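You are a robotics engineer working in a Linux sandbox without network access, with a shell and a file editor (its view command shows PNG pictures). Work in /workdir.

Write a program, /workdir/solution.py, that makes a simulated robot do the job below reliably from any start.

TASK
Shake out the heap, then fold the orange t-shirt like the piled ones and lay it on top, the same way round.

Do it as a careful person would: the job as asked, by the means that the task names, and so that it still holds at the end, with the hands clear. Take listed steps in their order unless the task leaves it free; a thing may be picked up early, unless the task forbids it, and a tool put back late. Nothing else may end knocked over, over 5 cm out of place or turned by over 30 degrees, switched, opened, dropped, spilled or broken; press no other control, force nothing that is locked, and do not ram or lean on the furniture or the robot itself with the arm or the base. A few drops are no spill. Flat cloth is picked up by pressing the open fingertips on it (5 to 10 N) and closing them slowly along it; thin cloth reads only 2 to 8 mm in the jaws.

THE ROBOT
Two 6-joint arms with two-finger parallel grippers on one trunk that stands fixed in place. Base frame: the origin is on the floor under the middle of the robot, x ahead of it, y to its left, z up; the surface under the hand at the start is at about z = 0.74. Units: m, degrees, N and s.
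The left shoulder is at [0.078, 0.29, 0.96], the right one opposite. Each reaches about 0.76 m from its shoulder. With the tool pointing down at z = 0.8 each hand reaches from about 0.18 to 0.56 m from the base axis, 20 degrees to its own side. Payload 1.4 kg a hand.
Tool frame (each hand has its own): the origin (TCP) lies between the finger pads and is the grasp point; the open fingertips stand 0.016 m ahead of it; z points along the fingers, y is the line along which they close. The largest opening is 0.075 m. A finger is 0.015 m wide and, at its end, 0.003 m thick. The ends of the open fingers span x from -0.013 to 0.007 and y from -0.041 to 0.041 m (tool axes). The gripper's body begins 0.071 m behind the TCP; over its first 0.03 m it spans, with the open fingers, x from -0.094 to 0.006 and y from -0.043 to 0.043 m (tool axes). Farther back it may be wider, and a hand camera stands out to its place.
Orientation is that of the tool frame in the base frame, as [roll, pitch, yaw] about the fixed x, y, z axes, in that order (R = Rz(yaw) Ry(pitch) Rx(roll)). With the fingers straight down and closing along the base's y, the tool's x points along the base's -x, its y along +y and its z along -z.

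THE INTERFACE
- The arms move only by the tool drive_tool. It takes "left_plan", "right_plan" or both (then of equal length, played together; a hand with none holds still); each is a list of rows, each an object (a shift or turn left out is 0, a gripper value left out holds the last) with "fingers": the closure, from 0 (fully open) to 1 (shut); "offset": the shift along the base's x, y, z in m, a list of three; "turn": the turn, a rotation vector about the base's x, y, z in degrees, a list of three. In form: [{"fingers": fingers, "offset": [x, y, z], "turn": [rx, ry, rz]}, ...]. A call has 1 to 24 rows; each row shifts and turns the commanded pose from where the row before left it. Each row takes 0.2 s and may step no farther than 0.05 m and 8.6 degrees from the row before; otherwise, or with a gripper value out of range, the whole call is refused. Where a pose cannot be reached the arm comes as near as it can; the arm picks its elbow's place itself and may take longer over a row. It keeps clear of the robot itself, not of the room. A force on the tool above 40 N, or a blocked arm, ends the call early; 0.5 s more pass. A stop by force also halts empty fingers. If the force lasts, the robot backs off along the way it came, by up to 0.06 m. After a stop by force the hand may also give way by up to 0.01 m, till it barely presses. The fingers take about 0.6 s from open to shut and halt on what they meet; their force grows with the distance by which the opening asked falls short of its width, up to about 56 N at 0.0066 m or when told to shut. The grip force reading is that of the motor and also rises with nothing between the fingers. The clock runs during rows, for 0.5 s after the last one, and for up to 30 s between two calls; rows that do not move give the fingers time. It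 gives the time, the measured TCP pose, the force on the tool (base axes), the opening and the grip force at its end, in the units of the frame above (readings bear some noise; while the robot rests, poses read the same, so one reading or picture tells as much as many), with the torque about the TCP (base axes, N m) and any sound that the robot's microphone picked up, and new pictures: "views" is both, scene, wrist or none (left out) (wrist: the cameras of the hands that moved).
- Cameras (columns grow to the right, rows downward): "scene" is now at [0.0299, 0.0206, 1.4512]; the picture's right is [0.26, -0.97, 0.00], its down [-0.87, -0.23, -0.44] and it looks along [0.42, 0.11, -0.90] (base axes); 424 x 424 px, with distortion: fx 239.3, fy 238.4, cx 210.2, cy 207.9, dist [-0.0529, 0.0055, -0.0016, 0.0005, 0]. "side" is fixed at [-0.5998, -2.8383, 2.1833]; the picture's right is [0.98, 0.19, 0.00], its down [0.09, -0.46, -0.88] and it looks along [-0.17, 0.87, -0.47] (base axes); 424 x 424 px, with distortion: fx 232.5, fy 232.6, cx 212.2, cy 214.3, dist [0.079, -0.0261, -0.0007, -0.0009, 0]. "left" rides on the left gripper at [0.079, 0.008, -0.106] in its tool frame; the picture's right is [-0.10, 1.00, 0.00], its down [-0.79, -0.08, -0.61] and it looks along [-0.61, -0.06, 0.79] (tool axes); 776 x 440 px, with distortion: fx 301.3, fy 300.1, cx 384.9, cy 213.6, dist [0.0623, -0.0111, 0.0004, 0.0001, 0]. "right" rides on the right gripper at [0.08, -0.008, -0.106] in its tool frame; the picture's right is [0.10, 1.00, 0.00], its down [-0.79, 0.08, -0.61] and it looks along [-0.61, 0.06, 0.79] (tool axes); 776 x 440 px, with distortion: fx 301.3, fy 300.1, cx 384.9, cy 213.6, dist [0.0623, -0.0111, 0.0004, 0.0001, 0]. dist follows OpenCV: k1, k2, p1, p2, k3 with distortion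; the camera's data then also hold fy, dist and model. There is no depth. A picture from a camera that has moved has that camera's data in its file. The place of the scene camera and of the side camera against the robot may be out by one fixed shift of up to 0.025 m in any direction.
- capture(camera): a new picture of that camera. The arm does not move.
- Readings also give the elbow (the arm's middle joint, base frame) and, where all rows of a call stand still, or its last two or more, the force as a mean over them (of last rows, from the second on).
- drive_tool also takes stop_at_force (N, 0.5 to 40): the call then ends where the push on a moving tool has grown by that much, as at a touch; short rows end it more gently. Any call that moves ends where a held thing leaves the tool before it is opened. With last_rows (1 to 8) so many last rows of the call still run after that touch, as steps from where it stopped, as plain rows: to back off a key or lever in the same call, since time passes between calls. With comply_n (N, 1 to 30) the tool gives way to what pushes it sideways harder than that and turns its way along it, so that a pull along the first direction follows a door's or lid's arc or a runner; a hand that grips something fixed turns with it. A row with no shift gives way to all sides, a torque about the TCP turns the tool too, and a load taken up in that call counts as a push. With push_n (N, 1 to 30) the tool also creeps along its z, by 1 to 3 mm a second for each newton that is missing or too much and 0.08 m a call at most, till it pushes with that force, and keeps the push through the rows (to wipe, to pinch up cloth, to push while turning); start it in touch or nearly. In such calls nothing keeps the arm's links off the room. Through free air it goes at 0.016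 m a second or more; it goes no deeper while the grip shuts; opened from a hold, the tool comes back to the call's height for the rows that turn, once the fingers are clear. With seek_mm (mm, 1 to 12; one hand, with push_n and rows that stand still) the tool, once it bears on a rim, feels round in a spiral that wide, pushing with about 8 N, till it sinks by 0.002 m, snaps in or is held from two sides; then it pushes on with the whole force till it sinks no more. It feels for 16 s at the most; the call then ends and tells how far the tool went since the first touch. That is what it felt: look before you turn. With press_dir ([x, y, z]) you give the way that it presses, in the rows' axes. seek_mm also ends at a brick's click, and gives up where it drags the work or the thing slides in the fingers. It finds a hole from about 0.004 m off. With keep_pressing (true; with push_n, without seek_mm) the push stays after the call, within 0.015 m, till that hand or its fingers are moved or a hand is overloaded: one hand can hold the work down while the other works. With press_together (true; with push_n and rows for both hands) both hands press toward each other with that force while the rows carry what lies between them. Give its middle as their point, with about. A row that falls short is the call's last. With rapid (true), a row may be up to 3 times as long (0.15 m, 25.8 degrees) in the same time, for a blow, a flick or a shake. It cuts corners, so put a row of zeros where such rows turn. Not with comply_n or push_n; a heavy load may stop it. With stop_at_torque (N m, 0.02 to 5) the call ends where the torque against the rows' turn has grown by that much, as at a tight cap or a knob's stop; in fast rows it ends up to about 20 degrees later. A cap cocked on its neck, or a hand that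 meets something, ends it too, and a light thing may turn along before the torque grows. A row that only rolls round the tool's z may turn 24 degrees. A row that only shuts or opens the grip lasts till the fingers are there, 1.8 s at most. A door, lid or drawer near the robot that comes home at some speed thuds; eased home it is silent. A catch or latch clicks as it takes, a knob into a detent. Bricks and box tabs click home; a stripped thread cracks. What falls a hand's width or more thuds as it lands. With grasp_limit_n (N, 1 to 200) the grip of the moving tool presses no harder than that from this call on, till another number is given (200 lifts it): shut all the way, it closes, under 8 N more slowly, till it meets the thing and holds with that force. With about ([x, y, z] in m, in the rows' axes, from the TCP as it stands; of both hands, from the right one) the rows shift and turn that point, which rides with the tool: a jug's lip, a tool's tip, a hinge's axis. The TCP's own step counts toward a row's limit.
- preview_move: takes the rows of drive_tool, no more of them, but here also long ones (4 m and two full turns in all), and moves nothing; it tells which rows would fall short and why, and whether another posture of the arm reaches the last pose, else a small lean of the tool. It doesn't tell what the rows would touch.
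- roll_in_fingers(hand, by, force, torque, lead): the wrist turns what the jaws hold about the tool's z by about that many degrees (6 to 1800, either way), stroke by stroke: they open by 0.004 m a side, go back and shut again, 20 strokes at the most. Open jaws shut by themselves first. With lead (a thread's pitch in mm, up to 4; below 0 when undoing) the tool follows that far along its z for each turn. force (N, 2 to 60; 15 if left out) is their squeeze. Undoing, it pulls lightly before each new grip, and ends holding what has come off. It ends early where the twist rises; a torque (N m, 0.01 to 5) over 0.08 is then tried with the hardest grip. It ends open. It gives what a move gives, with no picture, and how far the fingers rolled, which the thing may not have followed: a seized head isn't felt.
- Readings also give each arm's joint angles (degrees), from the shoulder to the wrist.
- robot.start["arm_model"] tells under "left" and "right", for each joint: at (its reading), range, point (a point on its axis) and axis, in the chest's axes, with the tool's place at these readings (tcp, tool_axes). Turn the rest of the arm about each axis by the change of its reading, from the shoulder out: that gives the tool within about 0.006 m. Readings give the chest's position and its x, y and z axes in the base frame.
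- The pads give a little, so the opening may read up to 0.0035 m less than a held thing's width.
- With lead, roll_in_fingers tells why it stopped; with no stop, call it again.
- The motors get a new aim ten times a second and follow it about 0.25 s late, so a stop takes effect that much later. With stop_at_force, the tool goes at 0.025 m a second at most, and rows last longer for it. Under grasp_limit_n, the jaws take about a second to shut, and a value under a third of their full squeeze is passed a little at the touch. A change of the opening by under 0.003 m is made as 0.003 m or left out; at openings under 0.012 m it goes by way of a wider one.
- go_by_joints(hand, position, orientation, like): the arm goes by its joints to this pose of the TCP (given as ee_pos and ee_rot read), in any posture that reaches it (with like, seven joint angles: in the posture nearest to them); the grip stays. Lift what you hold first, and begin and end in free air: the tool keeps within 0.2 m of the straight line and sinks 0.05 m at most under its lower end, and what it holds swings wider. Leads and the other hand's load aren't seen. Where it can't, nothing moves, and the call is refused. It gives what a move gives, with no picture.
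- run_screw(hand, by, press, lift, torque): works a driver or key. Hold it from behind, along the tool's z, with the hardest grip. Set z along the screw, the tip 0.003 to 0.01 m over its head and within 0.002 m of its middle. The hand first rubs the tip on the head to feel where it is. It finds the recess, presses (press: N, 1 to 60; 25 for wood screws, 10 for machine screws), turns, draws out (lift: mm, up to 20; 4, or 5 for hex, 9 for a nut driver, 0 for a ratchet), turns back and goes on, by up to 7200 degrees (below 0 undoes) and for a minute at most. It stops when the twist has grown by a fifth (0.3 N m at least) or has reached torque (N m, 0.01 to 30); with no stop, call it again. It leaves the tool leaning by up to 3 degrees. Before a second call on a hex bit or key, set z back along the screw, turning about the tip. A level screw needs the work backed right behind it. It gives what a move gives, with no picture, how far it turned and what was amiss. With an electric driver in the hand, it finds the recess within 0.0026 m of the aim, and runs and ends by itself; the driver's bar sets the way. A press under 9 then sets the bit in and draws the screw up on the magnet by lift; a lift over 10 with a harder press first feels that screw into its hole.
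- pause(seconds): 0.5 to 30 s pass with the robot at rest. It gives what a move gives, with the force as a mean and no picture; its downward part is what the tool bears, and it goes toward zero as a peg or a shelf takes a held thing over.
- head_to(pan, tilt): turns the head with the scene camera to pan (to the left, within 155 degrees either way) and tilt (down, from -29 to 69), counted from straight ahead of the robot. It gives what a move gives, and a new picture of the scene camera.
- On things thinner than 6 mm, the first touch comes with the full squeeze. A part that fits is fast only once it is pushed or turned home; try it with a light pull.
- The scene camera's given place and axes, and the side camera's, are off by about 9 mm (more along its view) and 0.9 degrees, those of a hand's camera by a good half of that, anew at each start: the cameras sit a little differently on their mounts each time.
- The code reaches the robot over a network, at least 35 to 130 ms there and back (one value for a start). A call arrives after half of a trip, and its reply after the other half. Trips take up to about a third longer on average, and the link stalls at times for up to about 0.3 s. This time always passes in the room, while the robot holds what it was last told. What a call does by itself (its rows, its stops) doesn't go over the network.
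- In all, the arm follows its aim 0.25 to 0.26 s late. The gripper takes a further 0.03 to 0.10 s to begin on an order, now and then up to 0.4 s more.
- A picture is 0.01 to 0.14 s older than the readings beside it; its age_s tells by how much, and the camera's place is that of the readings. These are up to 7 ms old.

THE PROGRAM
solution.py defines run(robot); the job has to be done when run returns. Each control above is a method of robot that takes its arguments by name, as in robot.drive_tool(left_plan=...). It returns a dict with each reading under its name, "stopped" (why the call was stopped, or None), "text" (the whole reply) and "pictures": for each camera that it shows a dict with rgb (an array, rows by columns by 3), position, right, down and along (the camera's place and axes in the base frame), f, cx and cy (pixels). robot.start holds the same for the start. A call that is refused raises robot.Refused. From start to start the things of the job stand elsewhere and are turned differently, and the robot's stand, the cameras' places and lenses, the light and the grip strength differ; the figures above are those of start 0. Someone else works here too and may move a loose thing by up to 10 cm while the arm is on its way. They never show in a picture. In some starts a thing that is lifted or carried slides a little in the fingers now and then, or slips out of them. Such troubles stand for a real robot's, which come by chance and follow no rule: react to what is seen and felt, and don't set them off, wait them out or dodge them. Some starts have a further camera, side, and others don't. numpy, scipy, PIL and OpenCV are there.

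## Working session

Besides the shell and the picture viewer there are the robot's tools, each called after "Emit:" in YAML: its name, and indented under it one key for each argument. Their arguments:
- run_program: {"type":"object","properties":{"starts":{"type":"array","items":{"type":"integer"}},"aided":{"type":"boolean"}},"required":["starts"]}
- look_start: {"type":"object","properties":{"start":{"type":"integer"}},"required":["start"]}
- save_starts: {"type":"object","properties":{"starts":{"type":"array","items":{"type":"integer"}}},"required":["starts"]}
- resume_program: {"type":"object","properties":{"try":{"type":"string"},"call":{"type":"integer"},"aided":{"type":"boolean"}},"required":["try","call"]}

Start 0 reads:
time: 0.0
left_ee_pos: [0.3023, 0.1448, 1.0221]
left_ee_rot: [179.9, 0.4, -180.0]
left_force: [-0.3, -0.2, -1.1]
left_ft_torque: [0.02, 0.0, -0.01]
left_finger_gap: 0.0749
left_grip_force: 0.0
left_joint angles: [28.6, 12.3, 0.0, 81.3, 86.2, 90.3, 28.6]
left_elbow: [0.1271, 0.263, 1.2181]
right_ee_pos: [0.3051, -0.134, 0.9752]
right_ee_rot: [179.6, 0.0, 180.0]
right_force: [-0.5, -0.7, -0.1]
right_ft_torque: [0.01, 0.01, 0.03]
right_finger_gap: 0.0749
right_grip_force: 0.0
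right_joint angles: [29.7, 13.2, 0.0, 90.9, 75.7, 89.7, 29.7]
right_elbow: [0.13, -0.2601, 1.2169]
chest position: [0.0, -0.0, 0.96]
chest axes: [[1.0, 0.0, 0.0], [0.0, 1.0, 0.0], [0.0, 0.0, 1.0]]
head pan, tilt: [15.2, 63.9]
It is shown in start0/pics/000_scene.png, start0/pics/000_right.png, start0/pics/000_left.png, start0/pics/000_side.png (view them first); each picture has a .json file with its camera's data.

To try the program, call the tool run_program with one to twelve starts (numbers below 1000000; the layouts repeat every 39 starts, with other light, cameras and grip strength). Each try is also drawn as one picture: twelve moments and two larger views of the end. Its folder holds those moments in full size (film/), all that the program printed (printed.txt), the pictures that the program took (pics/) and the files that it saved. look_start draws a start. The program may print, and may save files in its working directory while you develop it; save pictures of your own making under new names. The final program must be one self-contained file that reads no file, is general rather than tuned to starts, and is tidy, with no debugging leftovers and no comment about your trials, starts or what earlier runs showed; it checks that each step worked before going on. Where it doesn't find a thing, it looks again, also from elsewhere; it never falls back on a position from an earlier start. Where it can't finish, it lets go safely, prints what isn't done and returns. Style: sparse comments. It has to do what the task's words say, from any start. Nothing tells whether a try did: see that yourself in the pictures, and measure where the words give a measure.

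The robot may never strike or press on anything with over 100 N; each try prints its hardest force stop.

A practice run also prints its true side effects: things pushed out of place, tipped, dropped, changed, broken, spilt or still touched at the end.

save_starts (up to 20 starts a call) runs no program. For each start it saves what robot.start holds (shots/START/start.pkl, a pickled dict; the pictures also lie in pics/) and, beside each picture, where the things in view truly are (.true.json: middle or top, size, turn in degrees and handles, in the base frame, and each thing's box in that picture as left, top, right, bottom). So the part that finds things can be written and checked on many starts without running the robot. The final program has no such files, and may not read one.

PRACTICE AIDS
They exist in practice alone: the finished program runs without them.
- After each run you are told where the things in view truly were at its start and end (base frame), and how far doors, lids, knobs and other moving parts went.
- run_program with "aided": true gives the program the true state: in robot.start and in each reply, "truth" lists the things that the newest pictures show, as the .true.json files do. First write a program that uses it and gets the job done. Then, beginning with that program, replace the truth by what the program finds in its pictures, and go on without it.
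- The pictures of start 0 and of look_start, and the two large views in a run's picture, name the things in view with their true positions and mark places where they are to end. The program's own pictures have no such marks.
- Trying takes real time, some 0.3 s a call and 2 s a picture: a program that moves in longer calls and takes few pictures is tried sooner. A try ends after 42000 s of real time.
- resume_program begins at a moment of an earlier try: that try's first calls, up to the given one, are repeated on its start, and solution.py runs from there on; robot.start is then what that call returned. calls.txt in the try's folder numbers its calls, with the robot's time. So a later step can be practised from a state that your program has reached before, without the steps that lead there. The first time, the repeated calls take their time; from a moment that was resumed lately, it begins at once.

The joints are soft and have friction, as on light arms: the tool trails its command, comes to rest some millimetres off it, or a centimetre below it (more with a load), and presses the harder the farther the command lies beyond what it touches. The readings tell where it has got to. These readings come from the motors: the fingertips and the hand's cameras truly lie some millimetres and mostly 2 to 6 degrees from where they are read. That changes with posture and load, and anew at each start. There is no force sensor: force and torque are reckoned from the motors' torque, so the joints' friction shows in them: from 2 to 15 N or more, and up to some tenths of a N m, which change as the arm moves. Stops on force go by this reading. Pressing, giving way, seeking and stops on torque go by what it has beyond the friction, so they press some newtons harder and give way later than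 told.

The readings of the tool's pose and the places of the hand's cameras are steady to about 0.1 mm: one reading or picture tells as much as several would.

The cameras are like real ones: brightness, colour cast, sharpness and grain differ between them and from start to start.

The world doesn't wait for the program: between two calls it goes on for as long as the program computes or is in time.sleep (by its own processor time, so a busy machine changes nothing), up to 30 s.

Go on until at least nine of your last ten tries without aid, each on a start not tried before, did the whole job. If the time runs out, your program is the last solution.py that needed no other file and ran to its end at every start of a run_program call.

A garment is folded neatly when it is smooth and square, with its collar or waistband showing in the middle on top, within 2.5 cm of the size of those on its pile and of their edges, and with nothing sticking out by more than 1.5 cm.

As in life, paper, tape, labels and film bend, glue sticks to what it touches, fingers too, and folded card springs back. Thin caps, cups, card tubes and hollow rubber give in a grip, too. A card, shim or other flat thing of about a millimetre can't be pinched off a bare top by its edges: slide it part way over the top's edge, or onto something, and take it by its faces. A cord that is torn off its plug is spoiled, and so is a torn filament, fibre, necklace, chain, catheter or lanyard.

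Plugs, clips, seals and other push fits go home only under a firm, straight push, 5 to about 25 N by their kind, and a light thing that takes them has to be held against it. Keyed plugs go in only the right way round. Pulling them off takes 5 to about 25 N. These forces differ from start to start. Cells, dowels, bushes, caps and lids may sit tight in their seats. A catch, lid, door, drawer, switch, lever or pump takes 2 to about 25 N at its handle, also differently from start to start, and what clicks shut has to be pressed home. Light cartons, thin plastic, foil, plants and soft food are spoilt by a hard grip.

```bash
cd /workdir; ls -laR . | head -50; cat start0/pics/*.json; nproc; free -g; python3 -c "import cv2, scipy, numpy; print(cv2.__version__, scipy.__version__, numpy.__version__)"; pip list 2>/dev/null
```

```text
.:
total 16
drwxr-xr-x  4 agent agent 4096 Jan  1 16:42 .
drwxr-xr-x 22 root  root  4096 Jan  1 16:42 ..
drwxr-xr-x  2 agent agent 4096 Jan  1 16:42 pics
drwxr-xr-x  3 agent agent 4096 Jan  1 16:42 start0

./pics:
total 8
drwxr-xr-x 2 agent agent 4096 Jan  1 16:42 .
drwxr-xr-x 4 agent agent 4096 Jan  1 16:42 ..

./start0:
total 12
drwxr-xr-x 3 agent agent 4096 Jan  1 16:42 .
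drwxr-xr-x 4 agent agent 4096 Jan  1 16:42 ..
drwxr-xr-x 2 agent agent 4096 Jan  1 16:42 pics

./start0/pics:
total 1408
drwxr-xr-x 2 agent agent   4096 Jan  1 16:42 .
drwxr-xr-x 3 agent agent   4096 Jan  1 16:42 ..
-rw-r--r-- 1 agent agent    275 Jan  1  1970 000_left.json
-rw-r--r-- 1 agent agent 487021 Jan  1  1970 000_left.png
-rw-r--r-- 1 agent agent    276 Jan  1  1970 000_right.json
-rw-r--r-- 1 agent agent 387141 Jan  1  1970 000_right.png
-rw-r--r-- 1 agent agent    276 Jan  1  1970 000_scene.json
-rw-r--r-- 1 agent agent 255151 Jan  1  1970 000_scene.png
-rw-r--r-- 1 agent agent    278 Jan  1  1970 000_side.json
-rw-r--r-- 1 agent agent 281552 Jan  1  1970 000_side.png
{"position": [0.2216, 0.1537, 1.1282], "right": [0.0977, 0.9952, 0.0019], "down": [0.7831, -0.0782, 0.617], "along": [0.6141, -0.0588, -0.787], "f": 301.3, "cx": 384.9, "cy": 213.6, "fy": 300.1, "dist": [0.0623, -0.0111, 0.0004, 0.0001, 0], "model": "radial", "age_s": 0.027}{"position": [0.2248, -0.1424, 1.0807], "right": [-0.0979, 0.9952, 0.006], "down": [0.7869, 0.0738, 0.6126], "along": [0.6091, 0.0647, -0.7904], "f": 301.3, "cx": 384.9, "cy": 213.6, "fy": 300.1, "dist": [0.0623, -0.0111, 0.0004, 0.0001, 0], "model": "radial", "age_s": 0.032}{"position": [0.0299, 0.0206, 1.4512], "right": [0.2615, -0.9652, 0.0], "down": [-0.867, -0.2349, -0.4395], "along": [0.4242, 0.1149, -0.8982], "f": 239.3, "cx": 210.2, "cy": 207.9, "fy": 238.4, "dist": [-0.0529, 0.0055, -0.0016, 0.0005, 0], "model": "radial", "age_s": 0.021}{"position": [-0.5998, -2.8383, 2.1833], "right": [0.9812, 0.1931, 0.0], "down": [0.0905, -0.4601, -0.8832], "along": [-0.1705, 0.8666, -0.4689], "f": 232.5, "cx": 212.2, "cy": 214.3, "fy": 232.6, "dist": [0.079, -0.0261, -0.0007, -0.0009, 0], "model": "radial", "age_s": 0.111}2
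               total        used        free      shared  buff/cache   available
Mem:               3           0           3           0           0           3
Swap:              0           0           0
4.12.0 1.16.1 2.3.5
```

View /workdir/start0/pics/000_scene.png

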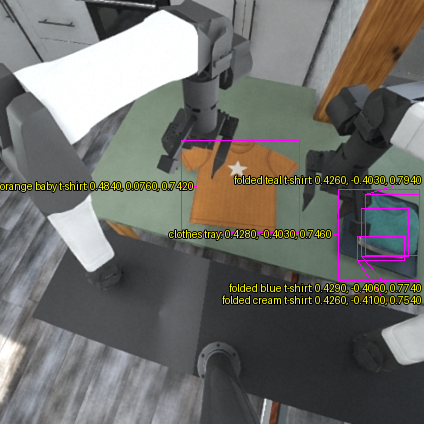

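View /workdir/start0/pics/000_right.png

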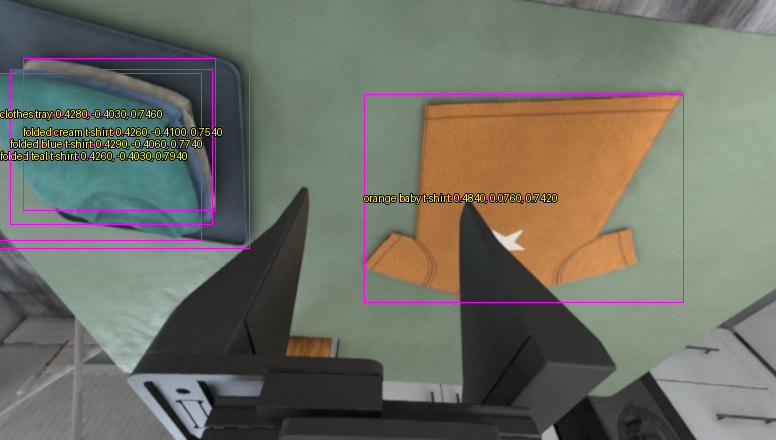

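View /workdir/start0/pics/000_left.png

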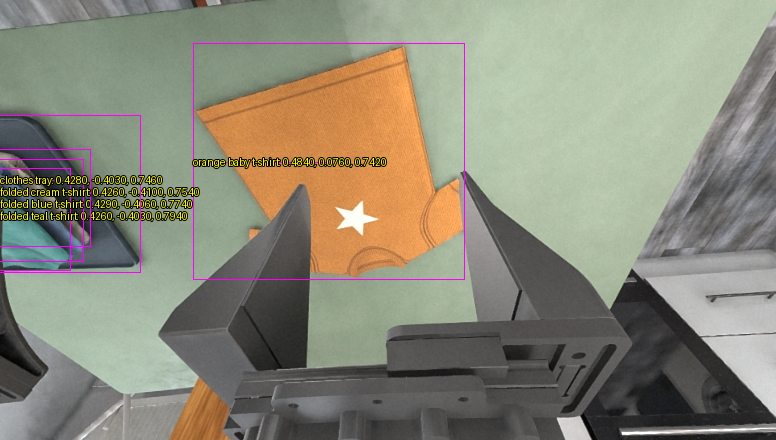

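View /workdir/start0/pics/000_side.png

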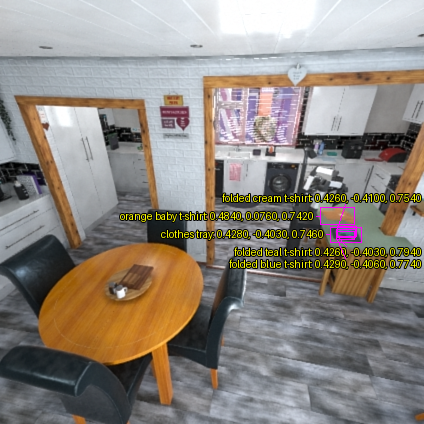

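Emit:
save_starts:
  starts: [0,1,2,3,4,5,6,7,8,9,10,11,12,13,14,15,16,17,18,19]

```text
shots/0: start.pkl, pics/000_scene.true.json, pics/000_right.true.json, pics/000_left.true.json, pics/000_side.true.json
shots/1: start.pkl, pics/000_scene.true.json, pics/000_right.true.json, pics/000_left.true.json, pics/000_side.true.json
shots/2: start.pkl, pics/000_scene.true.json, pics/000_right.true.json, pics/000_left.true.json, pics/000_side.true.json
shots/3: start.pkl, pics/000_scene.true.json, pics/000_right.true.json, pics/000_left.true.json, pics/000_side.true.json
shots/4: start.pkl, pics/000_scene.true.json, pics/000_right.true.json, pics/000_left.true.json, pics/000_side.true.json
shots/5: start.pkl, pics/000_scene.true.json, pics/000_right.true.json, pics/000_left.true.json, pics/000_side.true.json
shots/6: start.pkl, pics/000_scene.true.json, pics/000_right.true.json, pics/000_left.true.json, pics/000_side.true.json
shots/7: start.pkl, pics/000_scene.true.json, pics/000_right.true.json, pics/000_left.true.json, pics/000_side.true.json
shots/8: start.pkl, pics/000_scene.true.json, pics/000_right.true.json, pics/000_left.true.json, pics/000_side.true.json
shots/9: start.pkl, pics/000_scene.true.json, pics/000_right.true.json, pics/000_left.true.json, pics/000_side.true.json
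shots/10: start.pkl, pics/000_scene.true.json, pics/000_right.true.json, pics/000_left.true.json, pics/000_side.true.json
shots/11: start.pkl, pics/000_scene.true.json, pics/000_right.true.json, pics/000_left.true.json, pics/000_side.true.json
shots/12: start.pkl, pics/000_scene.true.json, pics/000_right.true.json, pics/000_left.true.json, pics/000_side.true.json
shots/13: start.pkl, pics/000_scene.true.json, pics/000_right.true.json, pics/000_left.true.json, pics/000_side.true.json
shots/14: start.pkl, pics/000_scene.true.json, pics/000_right.true.json, pics/000_left.true.json, pics/000_side.true.json
shots/15: start.pkl, pics/000_scene.true.json, pics/000_right.true.json, pics/000_left.true.json, pics/000_side.true.json
shots/16: start.pkl, pics/000_scene.true.json, pics/000_right.true.json, pics/000_left.true.json, pics/000_side.true.json
shots/17: start.pkl, pics/000_scene.true.json, pics/000_right.true.json, pics/000_left.true.json, pics/000_side.true.json
shots/18: start.pkl, pics/000_scene.true.json, pics/000_right.true.json, pics/000_left.true.json, pics/000_side.true.json
shots/19: start.pkl, pics/000_scene.true.json, pics/000_right.true.json, pics/000_left.true.json, pics/000_side.true.json
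```

Emit:
look_start:
  start: 1

```text
time: 0.0
left_ee_pos: [0.3094, 0.1238, 0.9536]
left_ee_rot: [-179.4, 0.2, 179.8]
left_force: [-0.1, -0.2, 0.1]
left_ft_torque: [0.0, 0.04, -0.04]
left_finger_gap: 0.0749
left_grip_force: 0.0
left_joint angles: [30.8, 15.2, 0.0, 93.4, 71.0, 89.6, 30.6]
left_elbow: [0.137, 0.2541, 1.215]
right_ee_pos: [0.355, -0.1699, 0.9529]
right_ee_rot: [179.6, -0.1, -179.9]
right_force: [-0.6, -0.8, -0.1]
right_ft_torque: [0.01, 0.01, -0.01]
right_finger_gap: 0.0749
right_grip_force: 0.0
right_joint angles: [20.8, 20.2, 0.0, 86.9, 72.9, 89.6, 20.7]
right_elbow: [0.1641, -0.2602, 1.2081]
chest position: [-0.0001, -0.0001, 0.96]
chest axes: [[1.0, 0.0, 0.0], [0.0, 1.0, 0.0], [0.0, 0.0, 1.0]]
head pan, tilt: [9.3, 63.1]
pictures: runs/002_start1/pics/000_scene.png, runs/002_start1/pics/000_right.png, runs/002_start1/pics/000_left.png, runs/002_start1/pics/000_side.png
```

```bash
cd /workdir; cat shots/0/pics/000_scene.true.json; echo; cat shots/1/pics/000_scene.true.json; echo; python3 -c "
import pickle
d=pickle.load(open('shots/1/start.pkl','rb'))
for k,v in d.items():
    if k=='pictures':
        for c,p in v.items(): print(c,{a:(b if a!='rgb' else b.shape) for a,b in p.items()})
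    else: print(k,repr(v))
"
python3 -c "
import cv2,numpy as np
ims=[cv2.imread(f'shots/{i}/pics/000_scene.png') for i in range(20)]
ims=[cv2.resize(i,(400,400)) for i in ims]
cv2.imwrite('m.png',np.vstack([np.hstack(ims[i*5:i*5+5]) for i in range(4)]))
"
```

```text
{"time_s": 0.0, "things": [{"name": "orange baby t-shirt", "centre": [0.484, 0.076, 0.742], "corners": [[0.283, 0.18, 0.742], [0.325, -0.085, 0.744], [0.602, -0.117, 0.743], [0.538, 0.296, 0.743]], "top_z": 0.749, "own_corners": [[0.283, 0.18, 0.742], [0.325, -0.085, 0.744], [0.602, -0.117, 0.743], [0.538, 0.296, 0.743]], "lies_open": 1.0, "neck": [0.643, 0.1, 0.742], "box": [181, 140, 299, 232]}, {"name": "folded teal t-shirt", "centre": [0.426, -0.403, 0.794], "size": [0.163, 0.178, 0.02], "yaw": -96.0, "tilt": 0, "foot_top_z": [0.784, 0.804], "box": [365, 194, 419, 255]}, {"name": "folded blue t-shirt", "centre": [0.429, -0.406, 0.774], "size": [0.163, 0.178, 0.02], "yaw": -96.0, "tilt": 0, "foot_top_z": [0.762, 0.786], "box": [361, 208, 408, 256]}, {"name": "folded cream t-shirt", "centre": [0.426, -0.41, 0.754], "size": [0.163, 0.178, 0.02], "yaw": -97.0, "tilt": 0, "foot_top_z": [0.742, 0.766], "box": [357, 236, 404, 260]}, {"name": "clothes tray", "centre": [0.428, -0.403, 0.746], "size": [0.23, 0.26, 0.012], "yaw": -96.0, "tilt": 0, "foot_top_z": [0.74, 0.752], "box": [338, 189, 419, 280]}]}
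{"time_s": 0.0, "things": [{"name": "orange baby t-shirt", "centre": [0.498, 0.038, 0.742], "corners": [[0.31, 0.165, 0.742], [0.321, -0.104, 0.744], [0.594, -0.167, 0.743], [0.576, 0.251, 0.743]], "top_z": 0.749, "own_corners": [[0.31, 0.165, 0.742], [0.321, -0.104, 0.744], [0.594, -0.167, 0.743], [0.576, 0.251, 0.743]], "lies_open": 1.0, "neck": [0.658, 0.045, 0.742], "box": [187, 148, 284, 230]}, {"name": "folded teal t-shirt", "centre": [0.431, -0.394, 0.794], "size": [0.163, 0.178, 0.02], "yaw": -63.0, "tilt": 0, "foot_top_z": [0.784, 0.804], "box": [323, 182, 383, 231]}, {"name": "folded blue t-shirt", "centre": [0.433, -0.39, 0.774], "size": [0.163, 0.178, 0.02], "yaw": -63.0, "tilt": 0, "foot_top_z": [0.762, 0.786], "box": [320, 185, 371, 234]}, {"name": "folded cream t-shirt", "centre": [0.432, -0.393, 0.754], "size": [0.163, 0.178, 0.02], "yaw": -64.0, "tilt": 0, "foot_top_z": [0.742, 0.766], "box": [319, 198, 375, 236]}, {"name": "clothes tray", "centre": [0.432, -0.393, 0.746], "size": [0.23, 0.26, 0.012], "yaw": -63.0, "tilt": 0, "foot_top_z": [0.74, 0.752], "box": [301, 174, 392, 253]}]}
stopped None
text 'time: 0.0\nleft_ee_pos: [0.3094, 0.1238, 0.9536]\nleft_ee_rot: [-179.4, 0.2, 179.8]\nleft_force: [-0.1, -0.2, 0.1]\nleft_ft_torque: [0.0, 0.04, -0.04]\nleft_finger_gap: 0.0749\nleft_grip_force: 0.0\nleft_joint angles: [30.8, 15.2, 0.0, 93.4, 71.0, 89.6, 30.6]\nleft_elbow: [0.137, 0.2541, 1.215]\nright_ee_pos: [0.355, -0.1699, 0.9529]\nright_ee_rot: [179.6, -0.1, -179.9]\nright_force: [-0.6, -0.8, -0.1]\nright_ft_torque: [0.01, 0.01, -0.01]\nright_finger_gap: 0.0749\nright_grip_force: 0.0\nright_joint angles: [20.8, 20.2, 0.0, 86.9, 72.9, 89.6, 20.7]\nright_elbow: [0.1641, -0.2602, 1.2081]\nchest position: [-0.0001, -0.0001, 0.96]\nchest axes: [[1.0, 0.0,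 0.0], [0.0, 1.0, 0.0], [0.0, 0.0, 1.0]]\nhead pan, tilt: [9.3, 63.1]'
time 0.0
left_ee_pos [0.3094, 0.1238, 0.9536]
left_ee_rot [-179.4, 0.2, 179.8]
left_force [-0.1, -0.2, 0.1]
left_ft_torque [0.0, 0.04, -0.04]
left_finger_gap 0.0749
left_grip_force 0.0
left_joint angles [30.8, 15.2, 0.0, 93.4, 71.0, 89.6, 30.6]
left_elbow [0.137, 0.2541, 1.215]
right_ee_pos [0.355, -0.1699, 0.9529]
right_ee_rot [179.6, -0.1, -179.9]
right_force [-0.6, -0.8, -0.1]
right_ft_torque [0.01, 0.01, -0.01]
right_finger_gap 0.0749
right_grip_force 0.0
right_joint angles [20.8, 20.2, 0.0, 86.9, 72.9, 89.6, 20.7]
right_elbow [0.1641, -0.2602, 1.2081]
chest position [-0.0001, -0.0001, 0.96]
chest axes [[1.0, 0.0, 0.0], [0.0, 1.0, 0.0], [0.0, 0.0, 1.0]]
head pan, tilt [9.3, 63.1]
scene {'position': array([0.0331, 0.0129, 1.4523]), 'right': array([ 0.1613, -0.9869,  0.    ]), 'down': array([-0.8802, -0.1439, -0.4522]), 'along': array([ 0.4463,  0.073 , -0.8919]), 'f': 215.3, 'cx': 210.2, 'cy': 207.9, 'fy': 214.5, 'dist': array([-0.0529,  0.0055, -0.0016,  0.0005,  0.    ]), 'model': 'radial', 'age_s': 0.038, 'rgb': (424, 424, 3)}
right {'position': array([ 0.2749, -0.1782,  1.0585]), 'right': array([-0.0998,  0.995 ,  0.0072]), 'down': array([0.7887, 0.0747, 0.6103]), 'along': array([ 0.6066,  0.0666, -0.7922]), 'f': 301.3, 'cx': 384.9, 'cy': 213.6, 'fy': 300.1, 'dist': array([ 0.0623, -0.0111,  0.0004,  0.0001,  0.    ]), 'model': 'radial', 'age_s': 0.021, 'rgb': (440, 776, 3)}
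left {'position': array([0.2294, 0.1342, 1.0597]), 'right': array([ 0.1013,  0.9948, -0.0103]), 'down': array([ 0.785 , -0.0736,  0.6151]), 'along': array([ 0.6111, -0.0704, -0.7884]), 'f': 301.3, 'cx': 384.9, 'cy': 213.6, 'fy': 300.1, 'dist': array([ 0.0623, -0.0111,  0.0004,  0.0001,  0.    ]), 'model': 'radial', 'age_s': 0.026, 'rgb': (440, 776, 3)}
side {'position': array([-2.3952, -3.4895,  1.8439]), 'right': array([ 0.9713, -0.2379,  0.    ]), 'down': array([-0.0778, -0.3177, -0.945 ]), 'along': array([ 0.2248,  0.9179, -0.3271]), 'f': 318.5, 'cx': 212.2, 'cy': 214.3, 'fy': 318.5, 'dist': array([ 0.079 , -0.0261, -0.0007, -0.0009,  0.    ]), 'model': 'radial', 'age_s': 0.102, 'rgb': (424, 424, 3)}
arm_model {'left': {'at': [30.82, 15.18, 0.0, 93.37, 70.98, 89.57, 30.6], 'range': [[-148.0, 173.0], [-88.0, 118.0], [0.0, 0.0], [2.0, 175.0], [-88.0, 88.0], [2.0, 178.0], [-118.0, 118.0]], 'point': [[0.06, 0.3, -0.0409], [0.0772, 0.2897, 0.0], [0.0772, 0.2897, 0.0], [0.1365, 0.2543, 0.2548], [0.3524, 0.1256, 0.2337], [0.3868, 0.105, 0.1601], [0.353, 0.1249, 0.1244]], 'axis': [[0.0, 0.0, -1.0], [0.5123, 0.8588, 0.0], [0.0, 0.0, 0.0], [0.5123, 0.8588, 0.0], [0.5123, 0.8588, 0.0], [0.8588, -0.5123, 0.0083], [-0.0033, 0.0107, 0.9999]], 'slides': [False, False, False, False, False, False, False], 'tcp': [0.3095, 0.1236, -0.0067], 'tool_axes': [[-1.0, 0.0037, -0.0033], [0.0038, 0.9999, -0.0107], [0.0033, -0.0107, -0.9999]]}, 'right': {'at': [20.82, 20.2, 0.0, 86.9, 72.87, 89.6, 20.69], 'range': [[-148.0, 173.0], [-88.0, 118.0], [0.0, 0.0], [2.0, 175.0], [-88.0, 88.0], [2.0, 178.0], [-118.0, 118.0]], 'point': [[0.06, -0.3, -0.0409], [0.0787, -0.2929, 0.0], [0.0787, -0.2929, 0.0], [0.1639, -0.2605, 0.2478], [0.3993, -0.171, 0.2331], [0.4362, -0.1569, 0.1591], [0.3992, -0.1707, 0.1238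]], 'axis': [[0.0, 0.0, 1.0], [-0.3554, 0.9347, 0.0], [0.0, 0.0, 0.0], [-0.3554, 0.9347, 0.0], [-0.3554, 0.9347, 0.0], [-0.9347, -0.3554, -0.0005], [-0.002, 0.0067, -1.0]], 'slides': [False, False, False, False, False, False, False], 'tcp': [0.355, -0.17, -0.0071], 'tool_axes': [[-1.0, -0.0023, 0.002], [-0.0023, 1.0, 0.0067], [-0.002, 0.0067, -1.0]]}}
```

View /workdir/m.png

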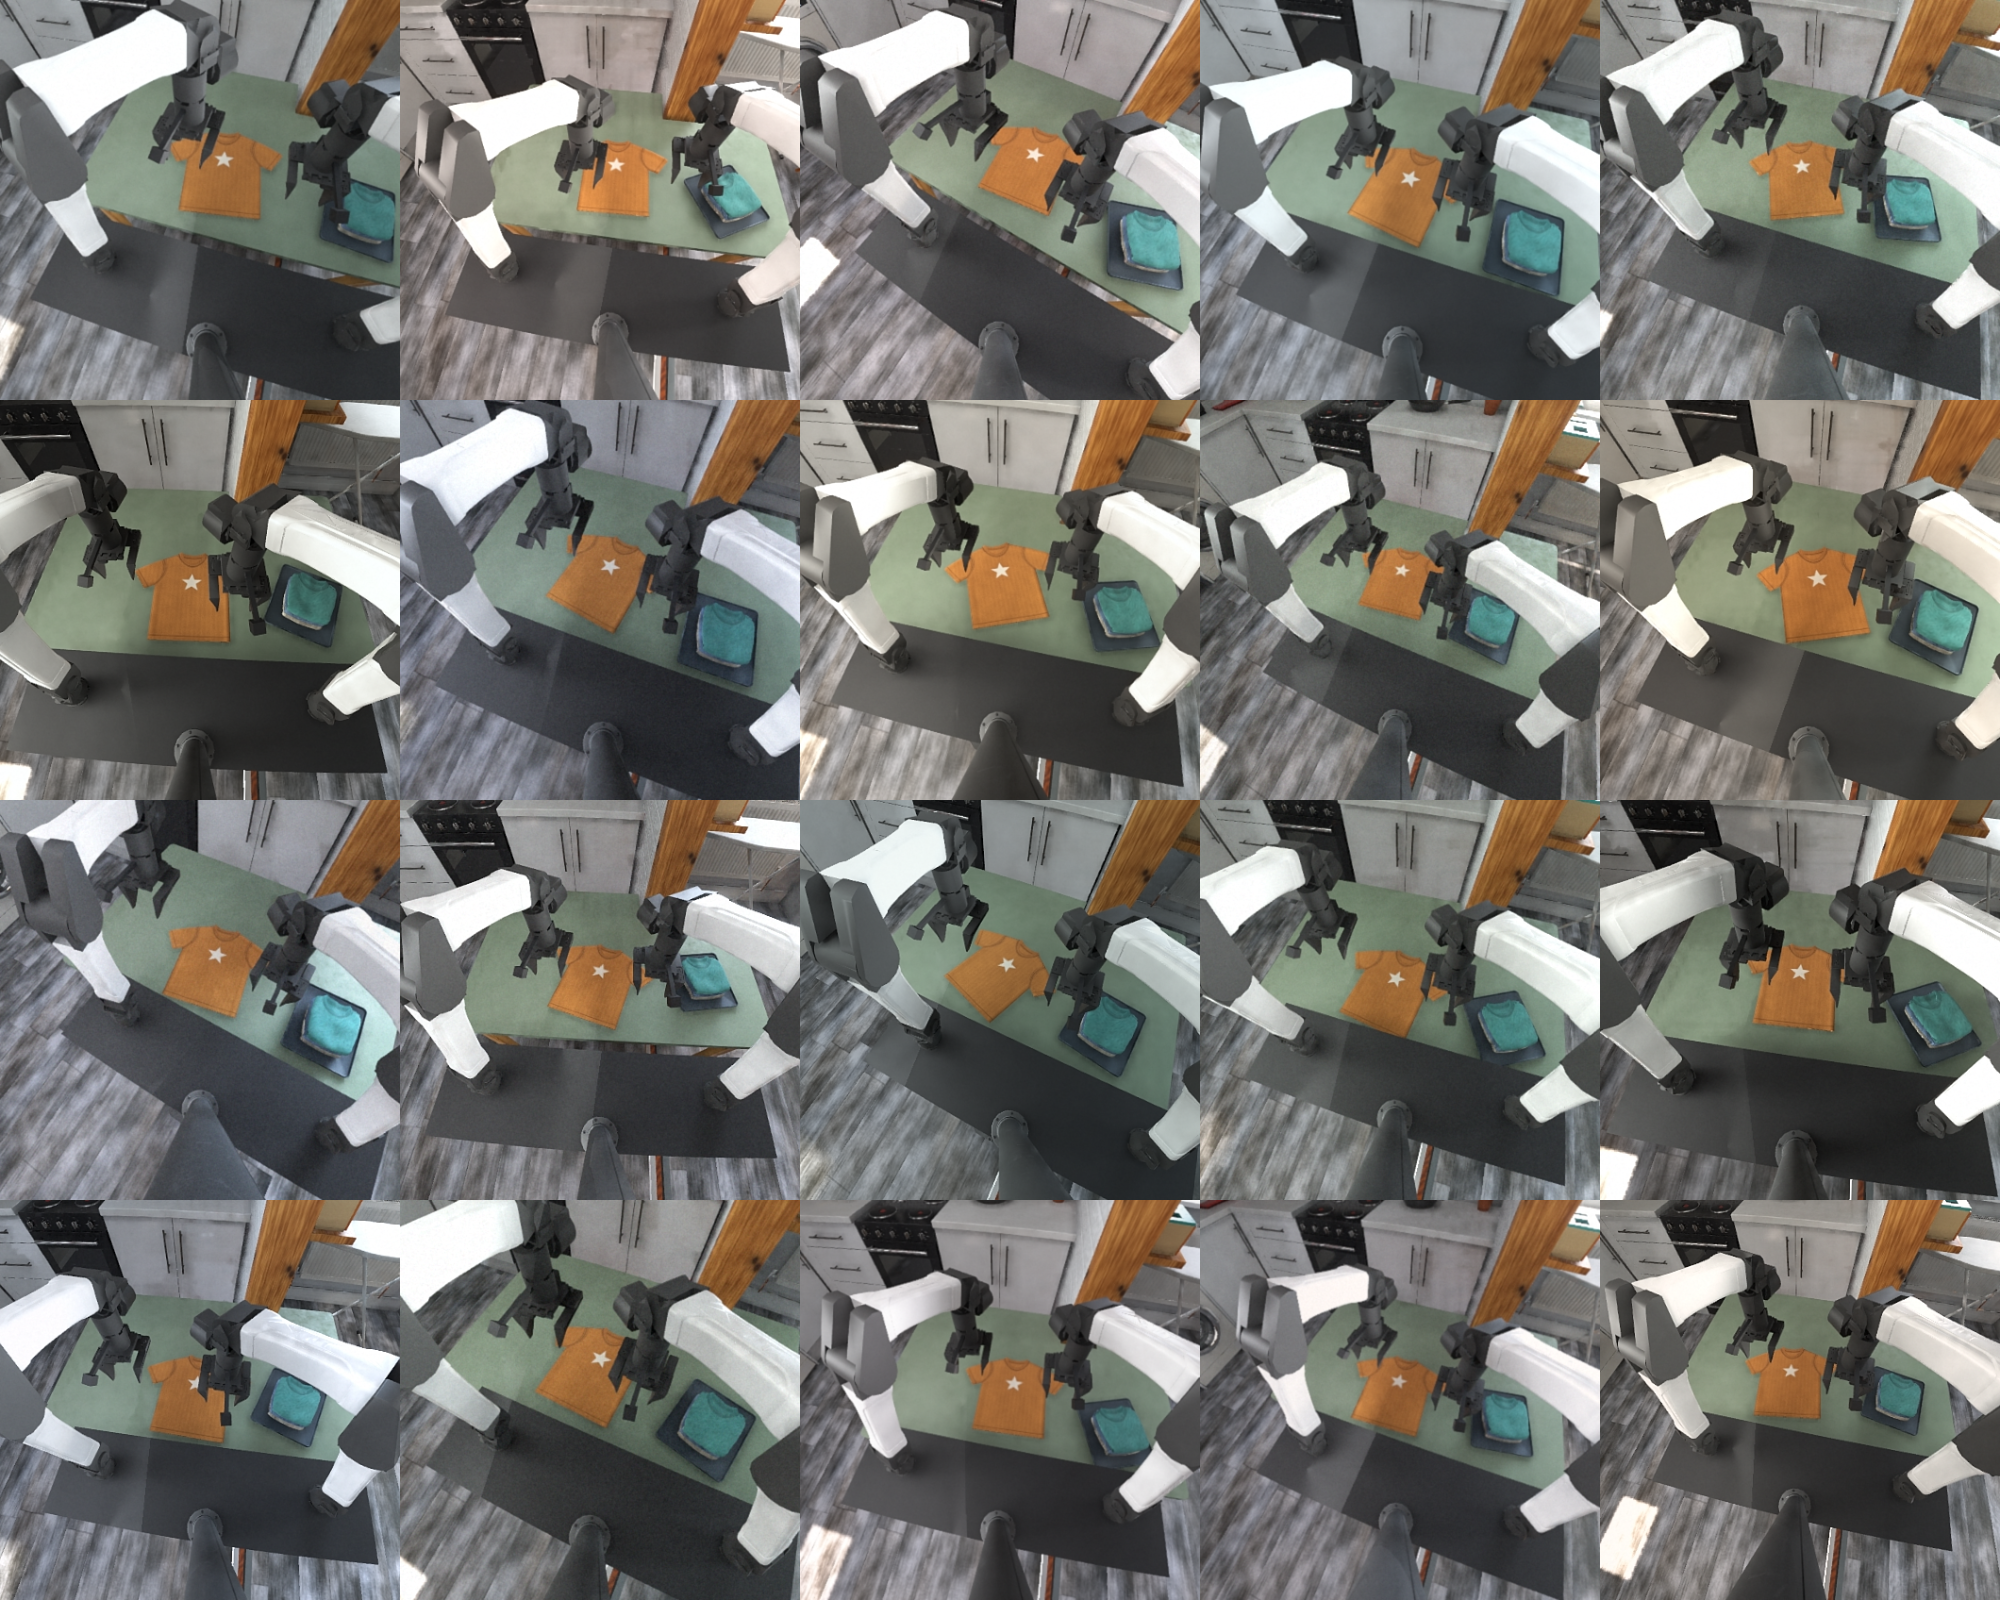

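```bash
cd /workdir; python3 -c "
import json,numpy as np,pickle
for i in range(20):
    t=json.load(open(f'shots/{i}/pics/000_scene.true.json'))['things']
    d={x['name']:x for x in t}
    s=d['orange baby t-shirt']; c=np.array(s['corners'])[:,:2]; n=np.array(s['neck'])[:2]
    hem=(c[0]+c[1])/2; ax=n-hem
    st=pickle.load(open(f'shots/{i}/start.pkl','rb'))
    print(i,s['centre'],'open',s['lies_open'],'hem',hem.round(3),'ang %.0f'%np.degrees(np.arctan2(ax[1],ax[0])),'L %.3f W %.3f S %.3f'%(np.linalg.norm(ax),np.linalg.norm(c[0]-c[1]),np.linalg.norm(c[2]-c[3])),[ (x['name'][:10],x['centre'],x['yaw']) for x in t if 'teal' in x['name'] or 'tray' in x['name']],d['folded teal t-shirt']['size'],len(t),list(st['pictures']),st['pictures']['scene']['f'])
"
cat > solution.py <<'E'
def run(robot):
    print(robot.start['text'])
    print([m for m in dir(robot) if not m.startswith('_')])
    r=robot.pause(seconds=2)
    r=robot.head_to(pan=0,tilt=60)
    print(r['text'])
    print(r.get('truth'))
E
```

```text
0 [0.484, 0.076, 0.742] open 1.0 hem [0.304 0.047] ang 9 L 0.343 W 0.268 S 0.418 [('folded tea', [0.426, -0.403, 0.794], -96.0), ('clothes tr', [0.428, -0.403, 0.746], -96.0)] [0.163, 0.178, 0.02] 5 ['scene', 'right', 'left', 'side'] 239.3
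1 [0.498, 0.038, 0.742] open 1.0 hem [0.316 0.031] ang 2 L 0.343 W 0.269 S 0.418 [('folded tea', [0.431, -0.394, 0.794], -63.0), ('clothes tr', [0.432, -0.393, 0.746], -63.0)] [0.163, 0.178, 0.02] 5 ['scene', 'right', 'left', 'side'] 215.3
2 [0.505, 0.198, 0.742] open 1.0 hem [0.324 0.176] ang 7 L 0.343 W 0.269 S 0.418 [('folded tea', [0.42, -0.262, 0.794], -70.0), ('clothes tr', [0.42, -0.261, 0.746], -71.0)] [0.163, 0.178, 0.02] 5 ['scene', 'right', 'left', 'side'] 233.0
3 [0.411, 0.136, 0.742] open 1.0 hem [ 0.34  -0.028] ang 31 L 0.270 W 0.280 S 0.279 [('folded tea', [0.327, -0.293, 0.794], -93.0), ('clothes tr', [0.328, -0.293, 0.746], -93.0)] [0.163, 0.178, 0.02] 5 ['scene', 'right', 'left', 'side'] 235.0
4 [0.443, 0.145, 0.742] open 1.0 hem [0.275 0.075] ang 22 L 0.343 W 0.269 S 0.418 [('folded tea', [0.42, -0.256, 0.794], -77.0), ('clothes tr', [0.421, -0.255, 0.746], -77.0)] [0.163, 0.178, 0.02] 5 ['scene', 'right', 'left', 'side'] 220.1
5 [0.421, 0.04, 0.742] open 1.0 hem [0.238 0.037] ang 1 L 0.343 W 0.269 S 0.418 [('folded tea', [0.394, -0.364, 0.794], -112.0), ('clothes tr', [0.395, -0.363, 0.746], -112.0)] [0.163, 0.178, 0.02] 5 ['scene', 'right', 'left', 'side'] 235.8
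6 [0.439, 0.16, 0.742] open 1.0 hem [ 0.362 -0.001] ang 29 L 0.270 W 0.280 S 0.279 [('folded tea', [0.344, -0.264, 0.794], -90.0), ('clothes tr', [0.345, -0.263, 0.746], -90.0)] [0.163, 0.178, 0.02] 5 ['scene', 'right', 'left', 'side'] 238.9
7 [0.445, 0.087, 0.742] open 1.0 hem [0.276 0.021] ang 22 L 0.343 W 0.269 S 0.418 [('folded tea', [0.385, -0.342, 0.794], -74.0), ('clothes tr', [0.386, -0.341, 0.746], -74.0)] [0.163, 0.178, 0.02] 5 ['scene', 'right', 'left', 'side'] 235.4
8 [0.48, 0.203, 0.742] open 1.0 hem [0.299 0.182] ang 7 L 0.343 W 0.269 S 0.418 [('folded tea', [0.404, -0.201, 0.794], -96.0), ('clothes tr', [0.405, -0.201, 0.746], -96.0)] [0.163, 0.178, 0.02] 5 ['scene', 'right', 'left', 'side'] 199.4
9 [0.414, 0.087, 0.742] open 1.0 hem [0.248 0.015] ang 23 L 0.343 W 0.269 S 0.417 [('folded tea', [0.389, -0.307, 0.794], -104.0), ('clothes tr', [0.39, -0.306, 0.746], -104.0)] [0.163, 0.178, 0.02] 5 ['scene', 'right', 'left', 'side'] 247.4
10 [0.402, 0.195, 0.742] open 1.0 hem [0.224 0.162] ang 10 L 0.343 W 0.269 S 0.418 [('folded tea', [0.368, -0.249, 0.794], -89.0), ('clothes tr', [0.369, -0.248, 0.746], -89.0)] [0.163, 0.178, 0.02] 5 ['scene', 'right', 'left', 'side'] 235.2
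11 [0.477, 0.036, 0.742] open 1.0 hem [ 0.384 -0.115] ang 23 L 0.270 W 0.279 S 0.280 [('folded tea', [0.493, -0.383, 0.794], -81.0), ('clothes tr', [0.494, -0.382, 0.746], -81.0)] [0.163, 0.178, 0.02] 5 ['scene', 'right', 'left', 'side'] 214.2
12 [0.427, 0.252, 0.742] open 1.0 hem [0.323 0.108] ang 19 L 0.270 W 0.280 S 0.280 [('folded tea', [0.368, -0.177, 0.794], -100.0), ('clothes tr', [0.369, -0.176, 0.746], -100.0)] [0.163, 0.178, 0.02] 5 ['scene', 'right', 'left', 'side'] 221.1
13 [0.373, 0.141, 0.742] open 1.0 hem [ 0.301 -0.022] ang 31 L 0.270 W 0.280 S 0.280 [('folded tea', [0.324, -0.296, 0.794], -63.0), ('clothes tr', [0.325, -0.295, 0.746], -63.0)] [0.163, 0.178, 0.02] 5 ['scene', 'right', 'left', 'side'] 208.1
14 [0.467, 0.064, 0.742] open 1.0 hem [0.284 0.058] ang 2 L 0.343 W 0.269 S 0.418 [('folded tea', [0.372, -0.405, 0.794], -64.0), ('clothes tr', [0.373, -0.404, 0.746], -64.0)] [0.163, 0.178, 0.02] 5 ['scene', 'right', 'left', 'side'] 239.4
15 [0.39, 0.091, 0.742] open 1.0 hem [ 0.336 -0.079] ang 38 L 0.269 W 0.280 S 0.280 [('folded tea', [0.382, -0.28, 0.794], -111.0), ('clothes tr', [0.383, -0.279, 0.746], -111.0)] [0.163, 0.178, 0.02] 5 ['scene', 'right', 'left', 'side'] 212.6
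16 [0.419, 0.196, 0.742] open 1.0 hem [0.36  0.027] ang 36 L 0.270 W 0.280 S 0.279 [('folded tea', [0.361, -0.213, 0.794], -105.0), ('clothes tr', [0.362, -0.213, 0.746], -105.0)] [0.163, 0.178, 0.02] 5 ['scene', 'right', 'left', 'side'] 241.8
17 [0.426, 0.028, 0.742] open 1.0 hem [0.244 0.019] ang 3 L 0.343 W 0.269 S 0.418 [('folded tea', [0.324, -0.377, 0.794], -72.0), ('clothes tr', [0.325, -0.376, 0.746], -72.0)] [0.163, 0.178, 0.02] 5 ['scene', 'right', 'left', 'side'] 205.9
18 [0.399, 0.163, 0.742] open 1.0 hem [0.218 0.154] ang 3 L 0.342 W 0.269 S 0.419 [('folded tea', [0.401, -0.278, 0.794], -81.0), ('clothes tr', [0.402, -0.277, 0.746], -81.0)] [0.163, 0.178, 0.02] 5 ['scene', 'right', 'left', 'side'] 197.9
19 [0.42, 0.123, 0.742] open 1.0 hem [0.24  0.096] ang 8 L 0.343 W 0.269 S 0.417 [('folded tea', [0.409, -0.33, 0.794], -102.0), ('clothes tr', [0.41, -0.329, 0.746], -102.0)] [0.163, 0.178, 0.02] 5 ['scene', 'right', 'left', 'side'] 193.0
```

Emit:
run_program:
  starts: [0]
  aided: true

```text
start 0: the program ran to its end; ended at 4 s after 2 calls; force stops 0; side effects: none; picture: runs/003_start0/film.png
truly, at the start (base frame, m): orange baby t-shirt middle [0.484, 0.076, 0.742], its own corners (two of the hem, then the upper outer ends) [[0.283, 0.18, 0.742], [0.325, -0.085, 0.744], [0.602, -0.117, 0.743], [0.538, 0.296, 0.743]], the middle of its top edge [0.643, 0.1, 0.742], 100% lying open; folded teal t-shirt middle [0.426, -0.403, 0.794], turned -96.0 degrees; folded blue t-shirt middle [0.429, -0.406, 0.774], turned -96.0 degrees; folded cream t-shirt middle [0.426, -0.41, 0.754], turned -97.0 degrees; clothes tray middle [0.428, -0.403, 0.746], turned -96.0 degrees
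truly, at the end (base frame, m): orange baby t-shirt middle [0.484, 0.076, 0.742], its own corners (two of the hem, then the upper outer ends) [[0.283, 0.18, 0.742], [0.325, -0.085, 0.744], [0.602, -0.117, 0.743], [0.538, 0.296, 0.743]], the middle of its top edge [0.643, 0.1, 0.742], 100% lying open; folded teal t-shirt middle [0.426, -0.403, 0.794], turned -96.0 degrees; folded blue t-shirt middle [0.429, -0.406, 0.774], turned -96.0 degrees; folded cream t-shirt middle [0.426, -0.41, 0.754], turned -97.0 degrees; clothes tray middle [0.428, -0.403, 0.746], turned -96.0 degrees
time: 0.0
left_ee_pos: [0.3023, 0.1448, 1.0221]
left_ee_rot: [179.9, 0.4, -180.0]
left_force: [-0.3, -0.2, -1.1]
left_ft_torque: [0.02, 0.0, -0.01]
left_finger_gap: 0.0749
left_grip_force: 0.0
left_joint angles: [28.6, 12.3, 0.0, 81.3, 86.2, 90.3, 28.6]
left_elbow: [0.1271, 0.263, 1.2181]
right_ee_pos: [0.3051, -0.134, 0.9752]
right_ee_rot: [179.6, 0.0, 180.0]
right_force: [-0.5, -0.7, -0.1]
right_ft_torque: [0.01, 0.01, 0.03]
right_finger_gap: 0.0749
right_grip_force: 0.0
right_joint angles: [29.7, 13.2, 0.0, 90.9, 75.7, 89.7, 29.7]
right_elbow: [0.13, -0.2601, 1.2169]
chest position: [0.0, -0.0, 0.96]
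chest axes: [[1.0, 0.0, 0.0], [0.0, 1.0, 0.0], [0.0, 0.0, 1.0]]
head pan, tilt: [15.2, 63.9]
['Refused', 'start']
time: 3.8
left_ee_pos: [0.3024, 0.1449, 1.0221]
left_ee_rot: [179.9, 0.4, -180.0]
left_force: [0.0, 0.0, -0.6]
left_ft_torque: [-0.03, 0.04, 0.02]
left_finger_gap: 0.0749
left_grip_force: 0.1
left_joint angles: [28.6, 12.3, 0.0, 81.3, 86.1, 90.3, 28.6]
left_elbow: [0.1271, 0.263, 1.2181]
right_ee_pos: [0.3052, -0.1341, 0.9752]
right_ee_rot: [179.6, 0.0, 180.0]
right_force: [0.3, 0.5, -0.5]
right_ft_torque: [-0.01, 0.02, 0.01]
right_finger_gap: 0.0749
right_grip_force: 0.2
right_joint angles: [29.6, 13.2, 0.0, 90.9, 75.7, 89.6, 29.6]
right_elbow: [0.13, -0.2601, 1.2169]
chest position: [0.0, -0.0, 0.96]
chest axes: [[1.0, 0.0, 0.0], [0.0, 1.0, 0.0], [0.0, 0.0, 1.0]]
head pan, tilt: [-0.1, 60.0]
[{'name': 'orange baby t-shirt', 'centre': [0.484, 0.076, 0.742], 'corners': [[0.283, 0.18, 0.742], [0.325, -0.085, 0.744], [0.602, -0.117, 0.743], [0.538, 0.296, 0.743]], 'top_z': 0.749, 'own_corners': [[0.283, 0.18, 0.742], [0.325, -0.085, 0.744], [0.602, -0.117, 0.743], [0.538, 0.296, 0.743]], 'lies_open': 1.0, 'neck': [0.643, 0.1, 0.742]}, {'name': 'folded teal t-shirt', 'centre': [0.426, -0.403, 0.794], 'size': [0.163, 0.178, 0.02], 'yaw': -96.0, 'tilt': 0, 'foot_top_z': [0.784, 0.804]}, {'name': 'folded blue t-shirt', 'centre': [0.429, -0.406, 0.774], 'size': [0.163, 0.178, 0.02], 'yaw': -96.0, 'tilt': 0, 'foot_top_z': [0.762, 0.786]}, {'name': 'folded cream t-shirt', 'centre': [0.426, -0.41, 0.754], 'size': [0.163, 0.178, 0.02], 'yaw': -97.0, 'tilt': 0, 'foot_top_z': [0.742, 0.766]}, {'name': 'clothes tray', 'centre': [0.428, -0.403, 0.746], 'size': [0.23, 0.26, 0.012], 'yaw': -96.0, 'tilt': 0, 'foot_top_z': [0.74, 0.752]}]
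```

View /workdir/runs/003_start0/film.png

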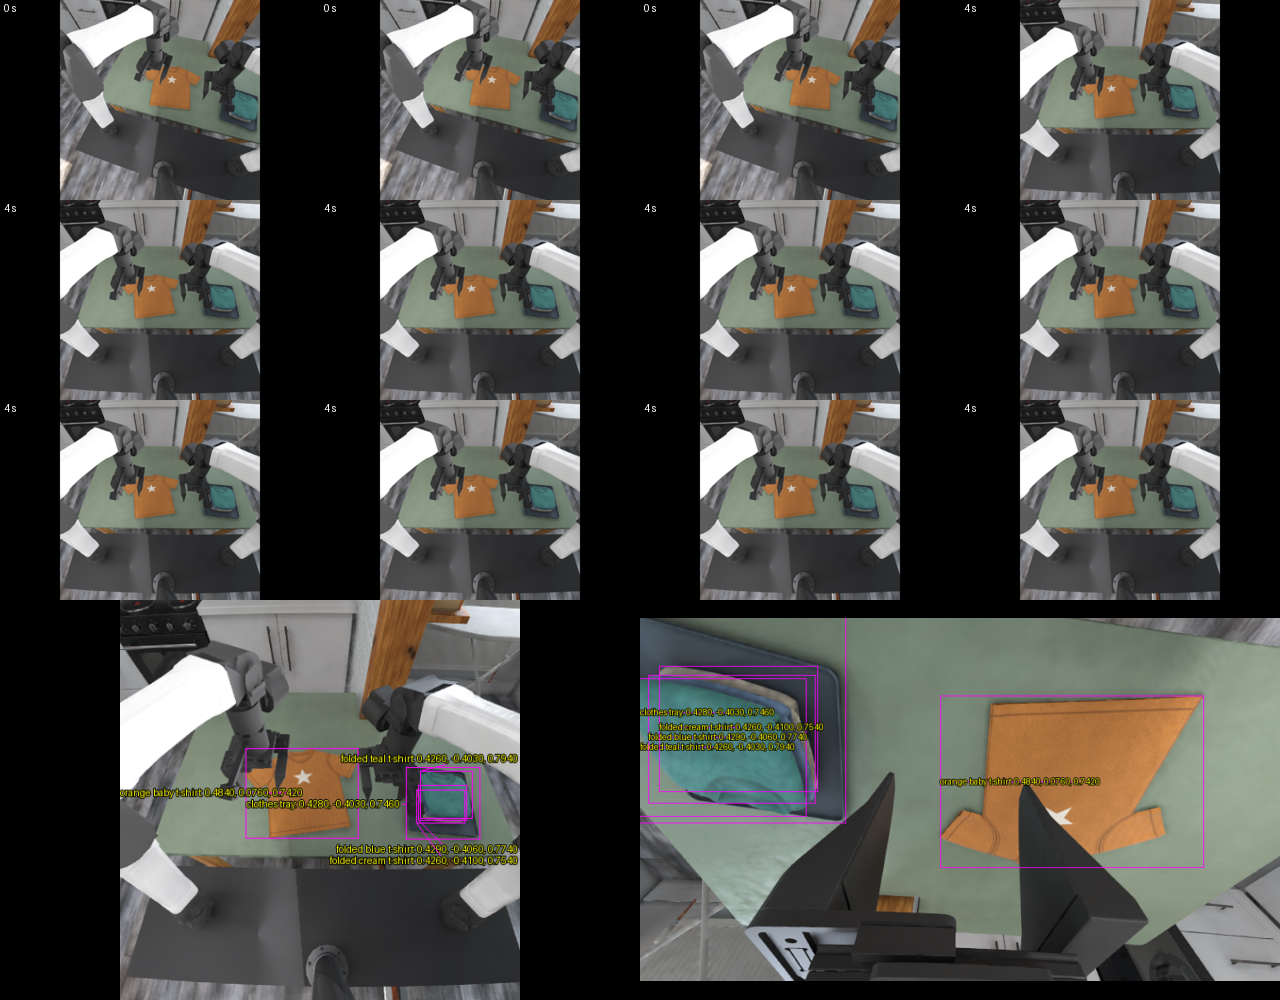

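```bash
cd /workdir; ls -R runs/003_start0; cat runs/003_start0/calls.txt; python3 -c "
import cv2,numpy as np
ims=[cv2.imread(f'shots/{i}/pics/000_right.png') for i in [3,4,6,8,10,12]]
cv2.imwrite('m.png',np.vstack([np.hstack(ims[i*2:i*2+2]) for i in range(3)]))
"
```

```text
runs/003_start0:
calls.txt
film
film.png
pics
printed.txt
solution.py

runs/003_start0/film:
00_0s.png
01_0s.png
02_0s.png
03_4s.png
04_4s.png
05_4s.png
06_4s.png
07_4s.png
08_4s.png
09_4s.png
10_4s.png
11_4s.png

runs/003_start0/pics:
000_left.json
000_left.png
000_right.json
000_right.png
000_scene.json
000_scene.png
000_side.json
000_side.png
002_scene.json
002_scene.png
1 2.6 s pause
2 3.8 s head_to
```

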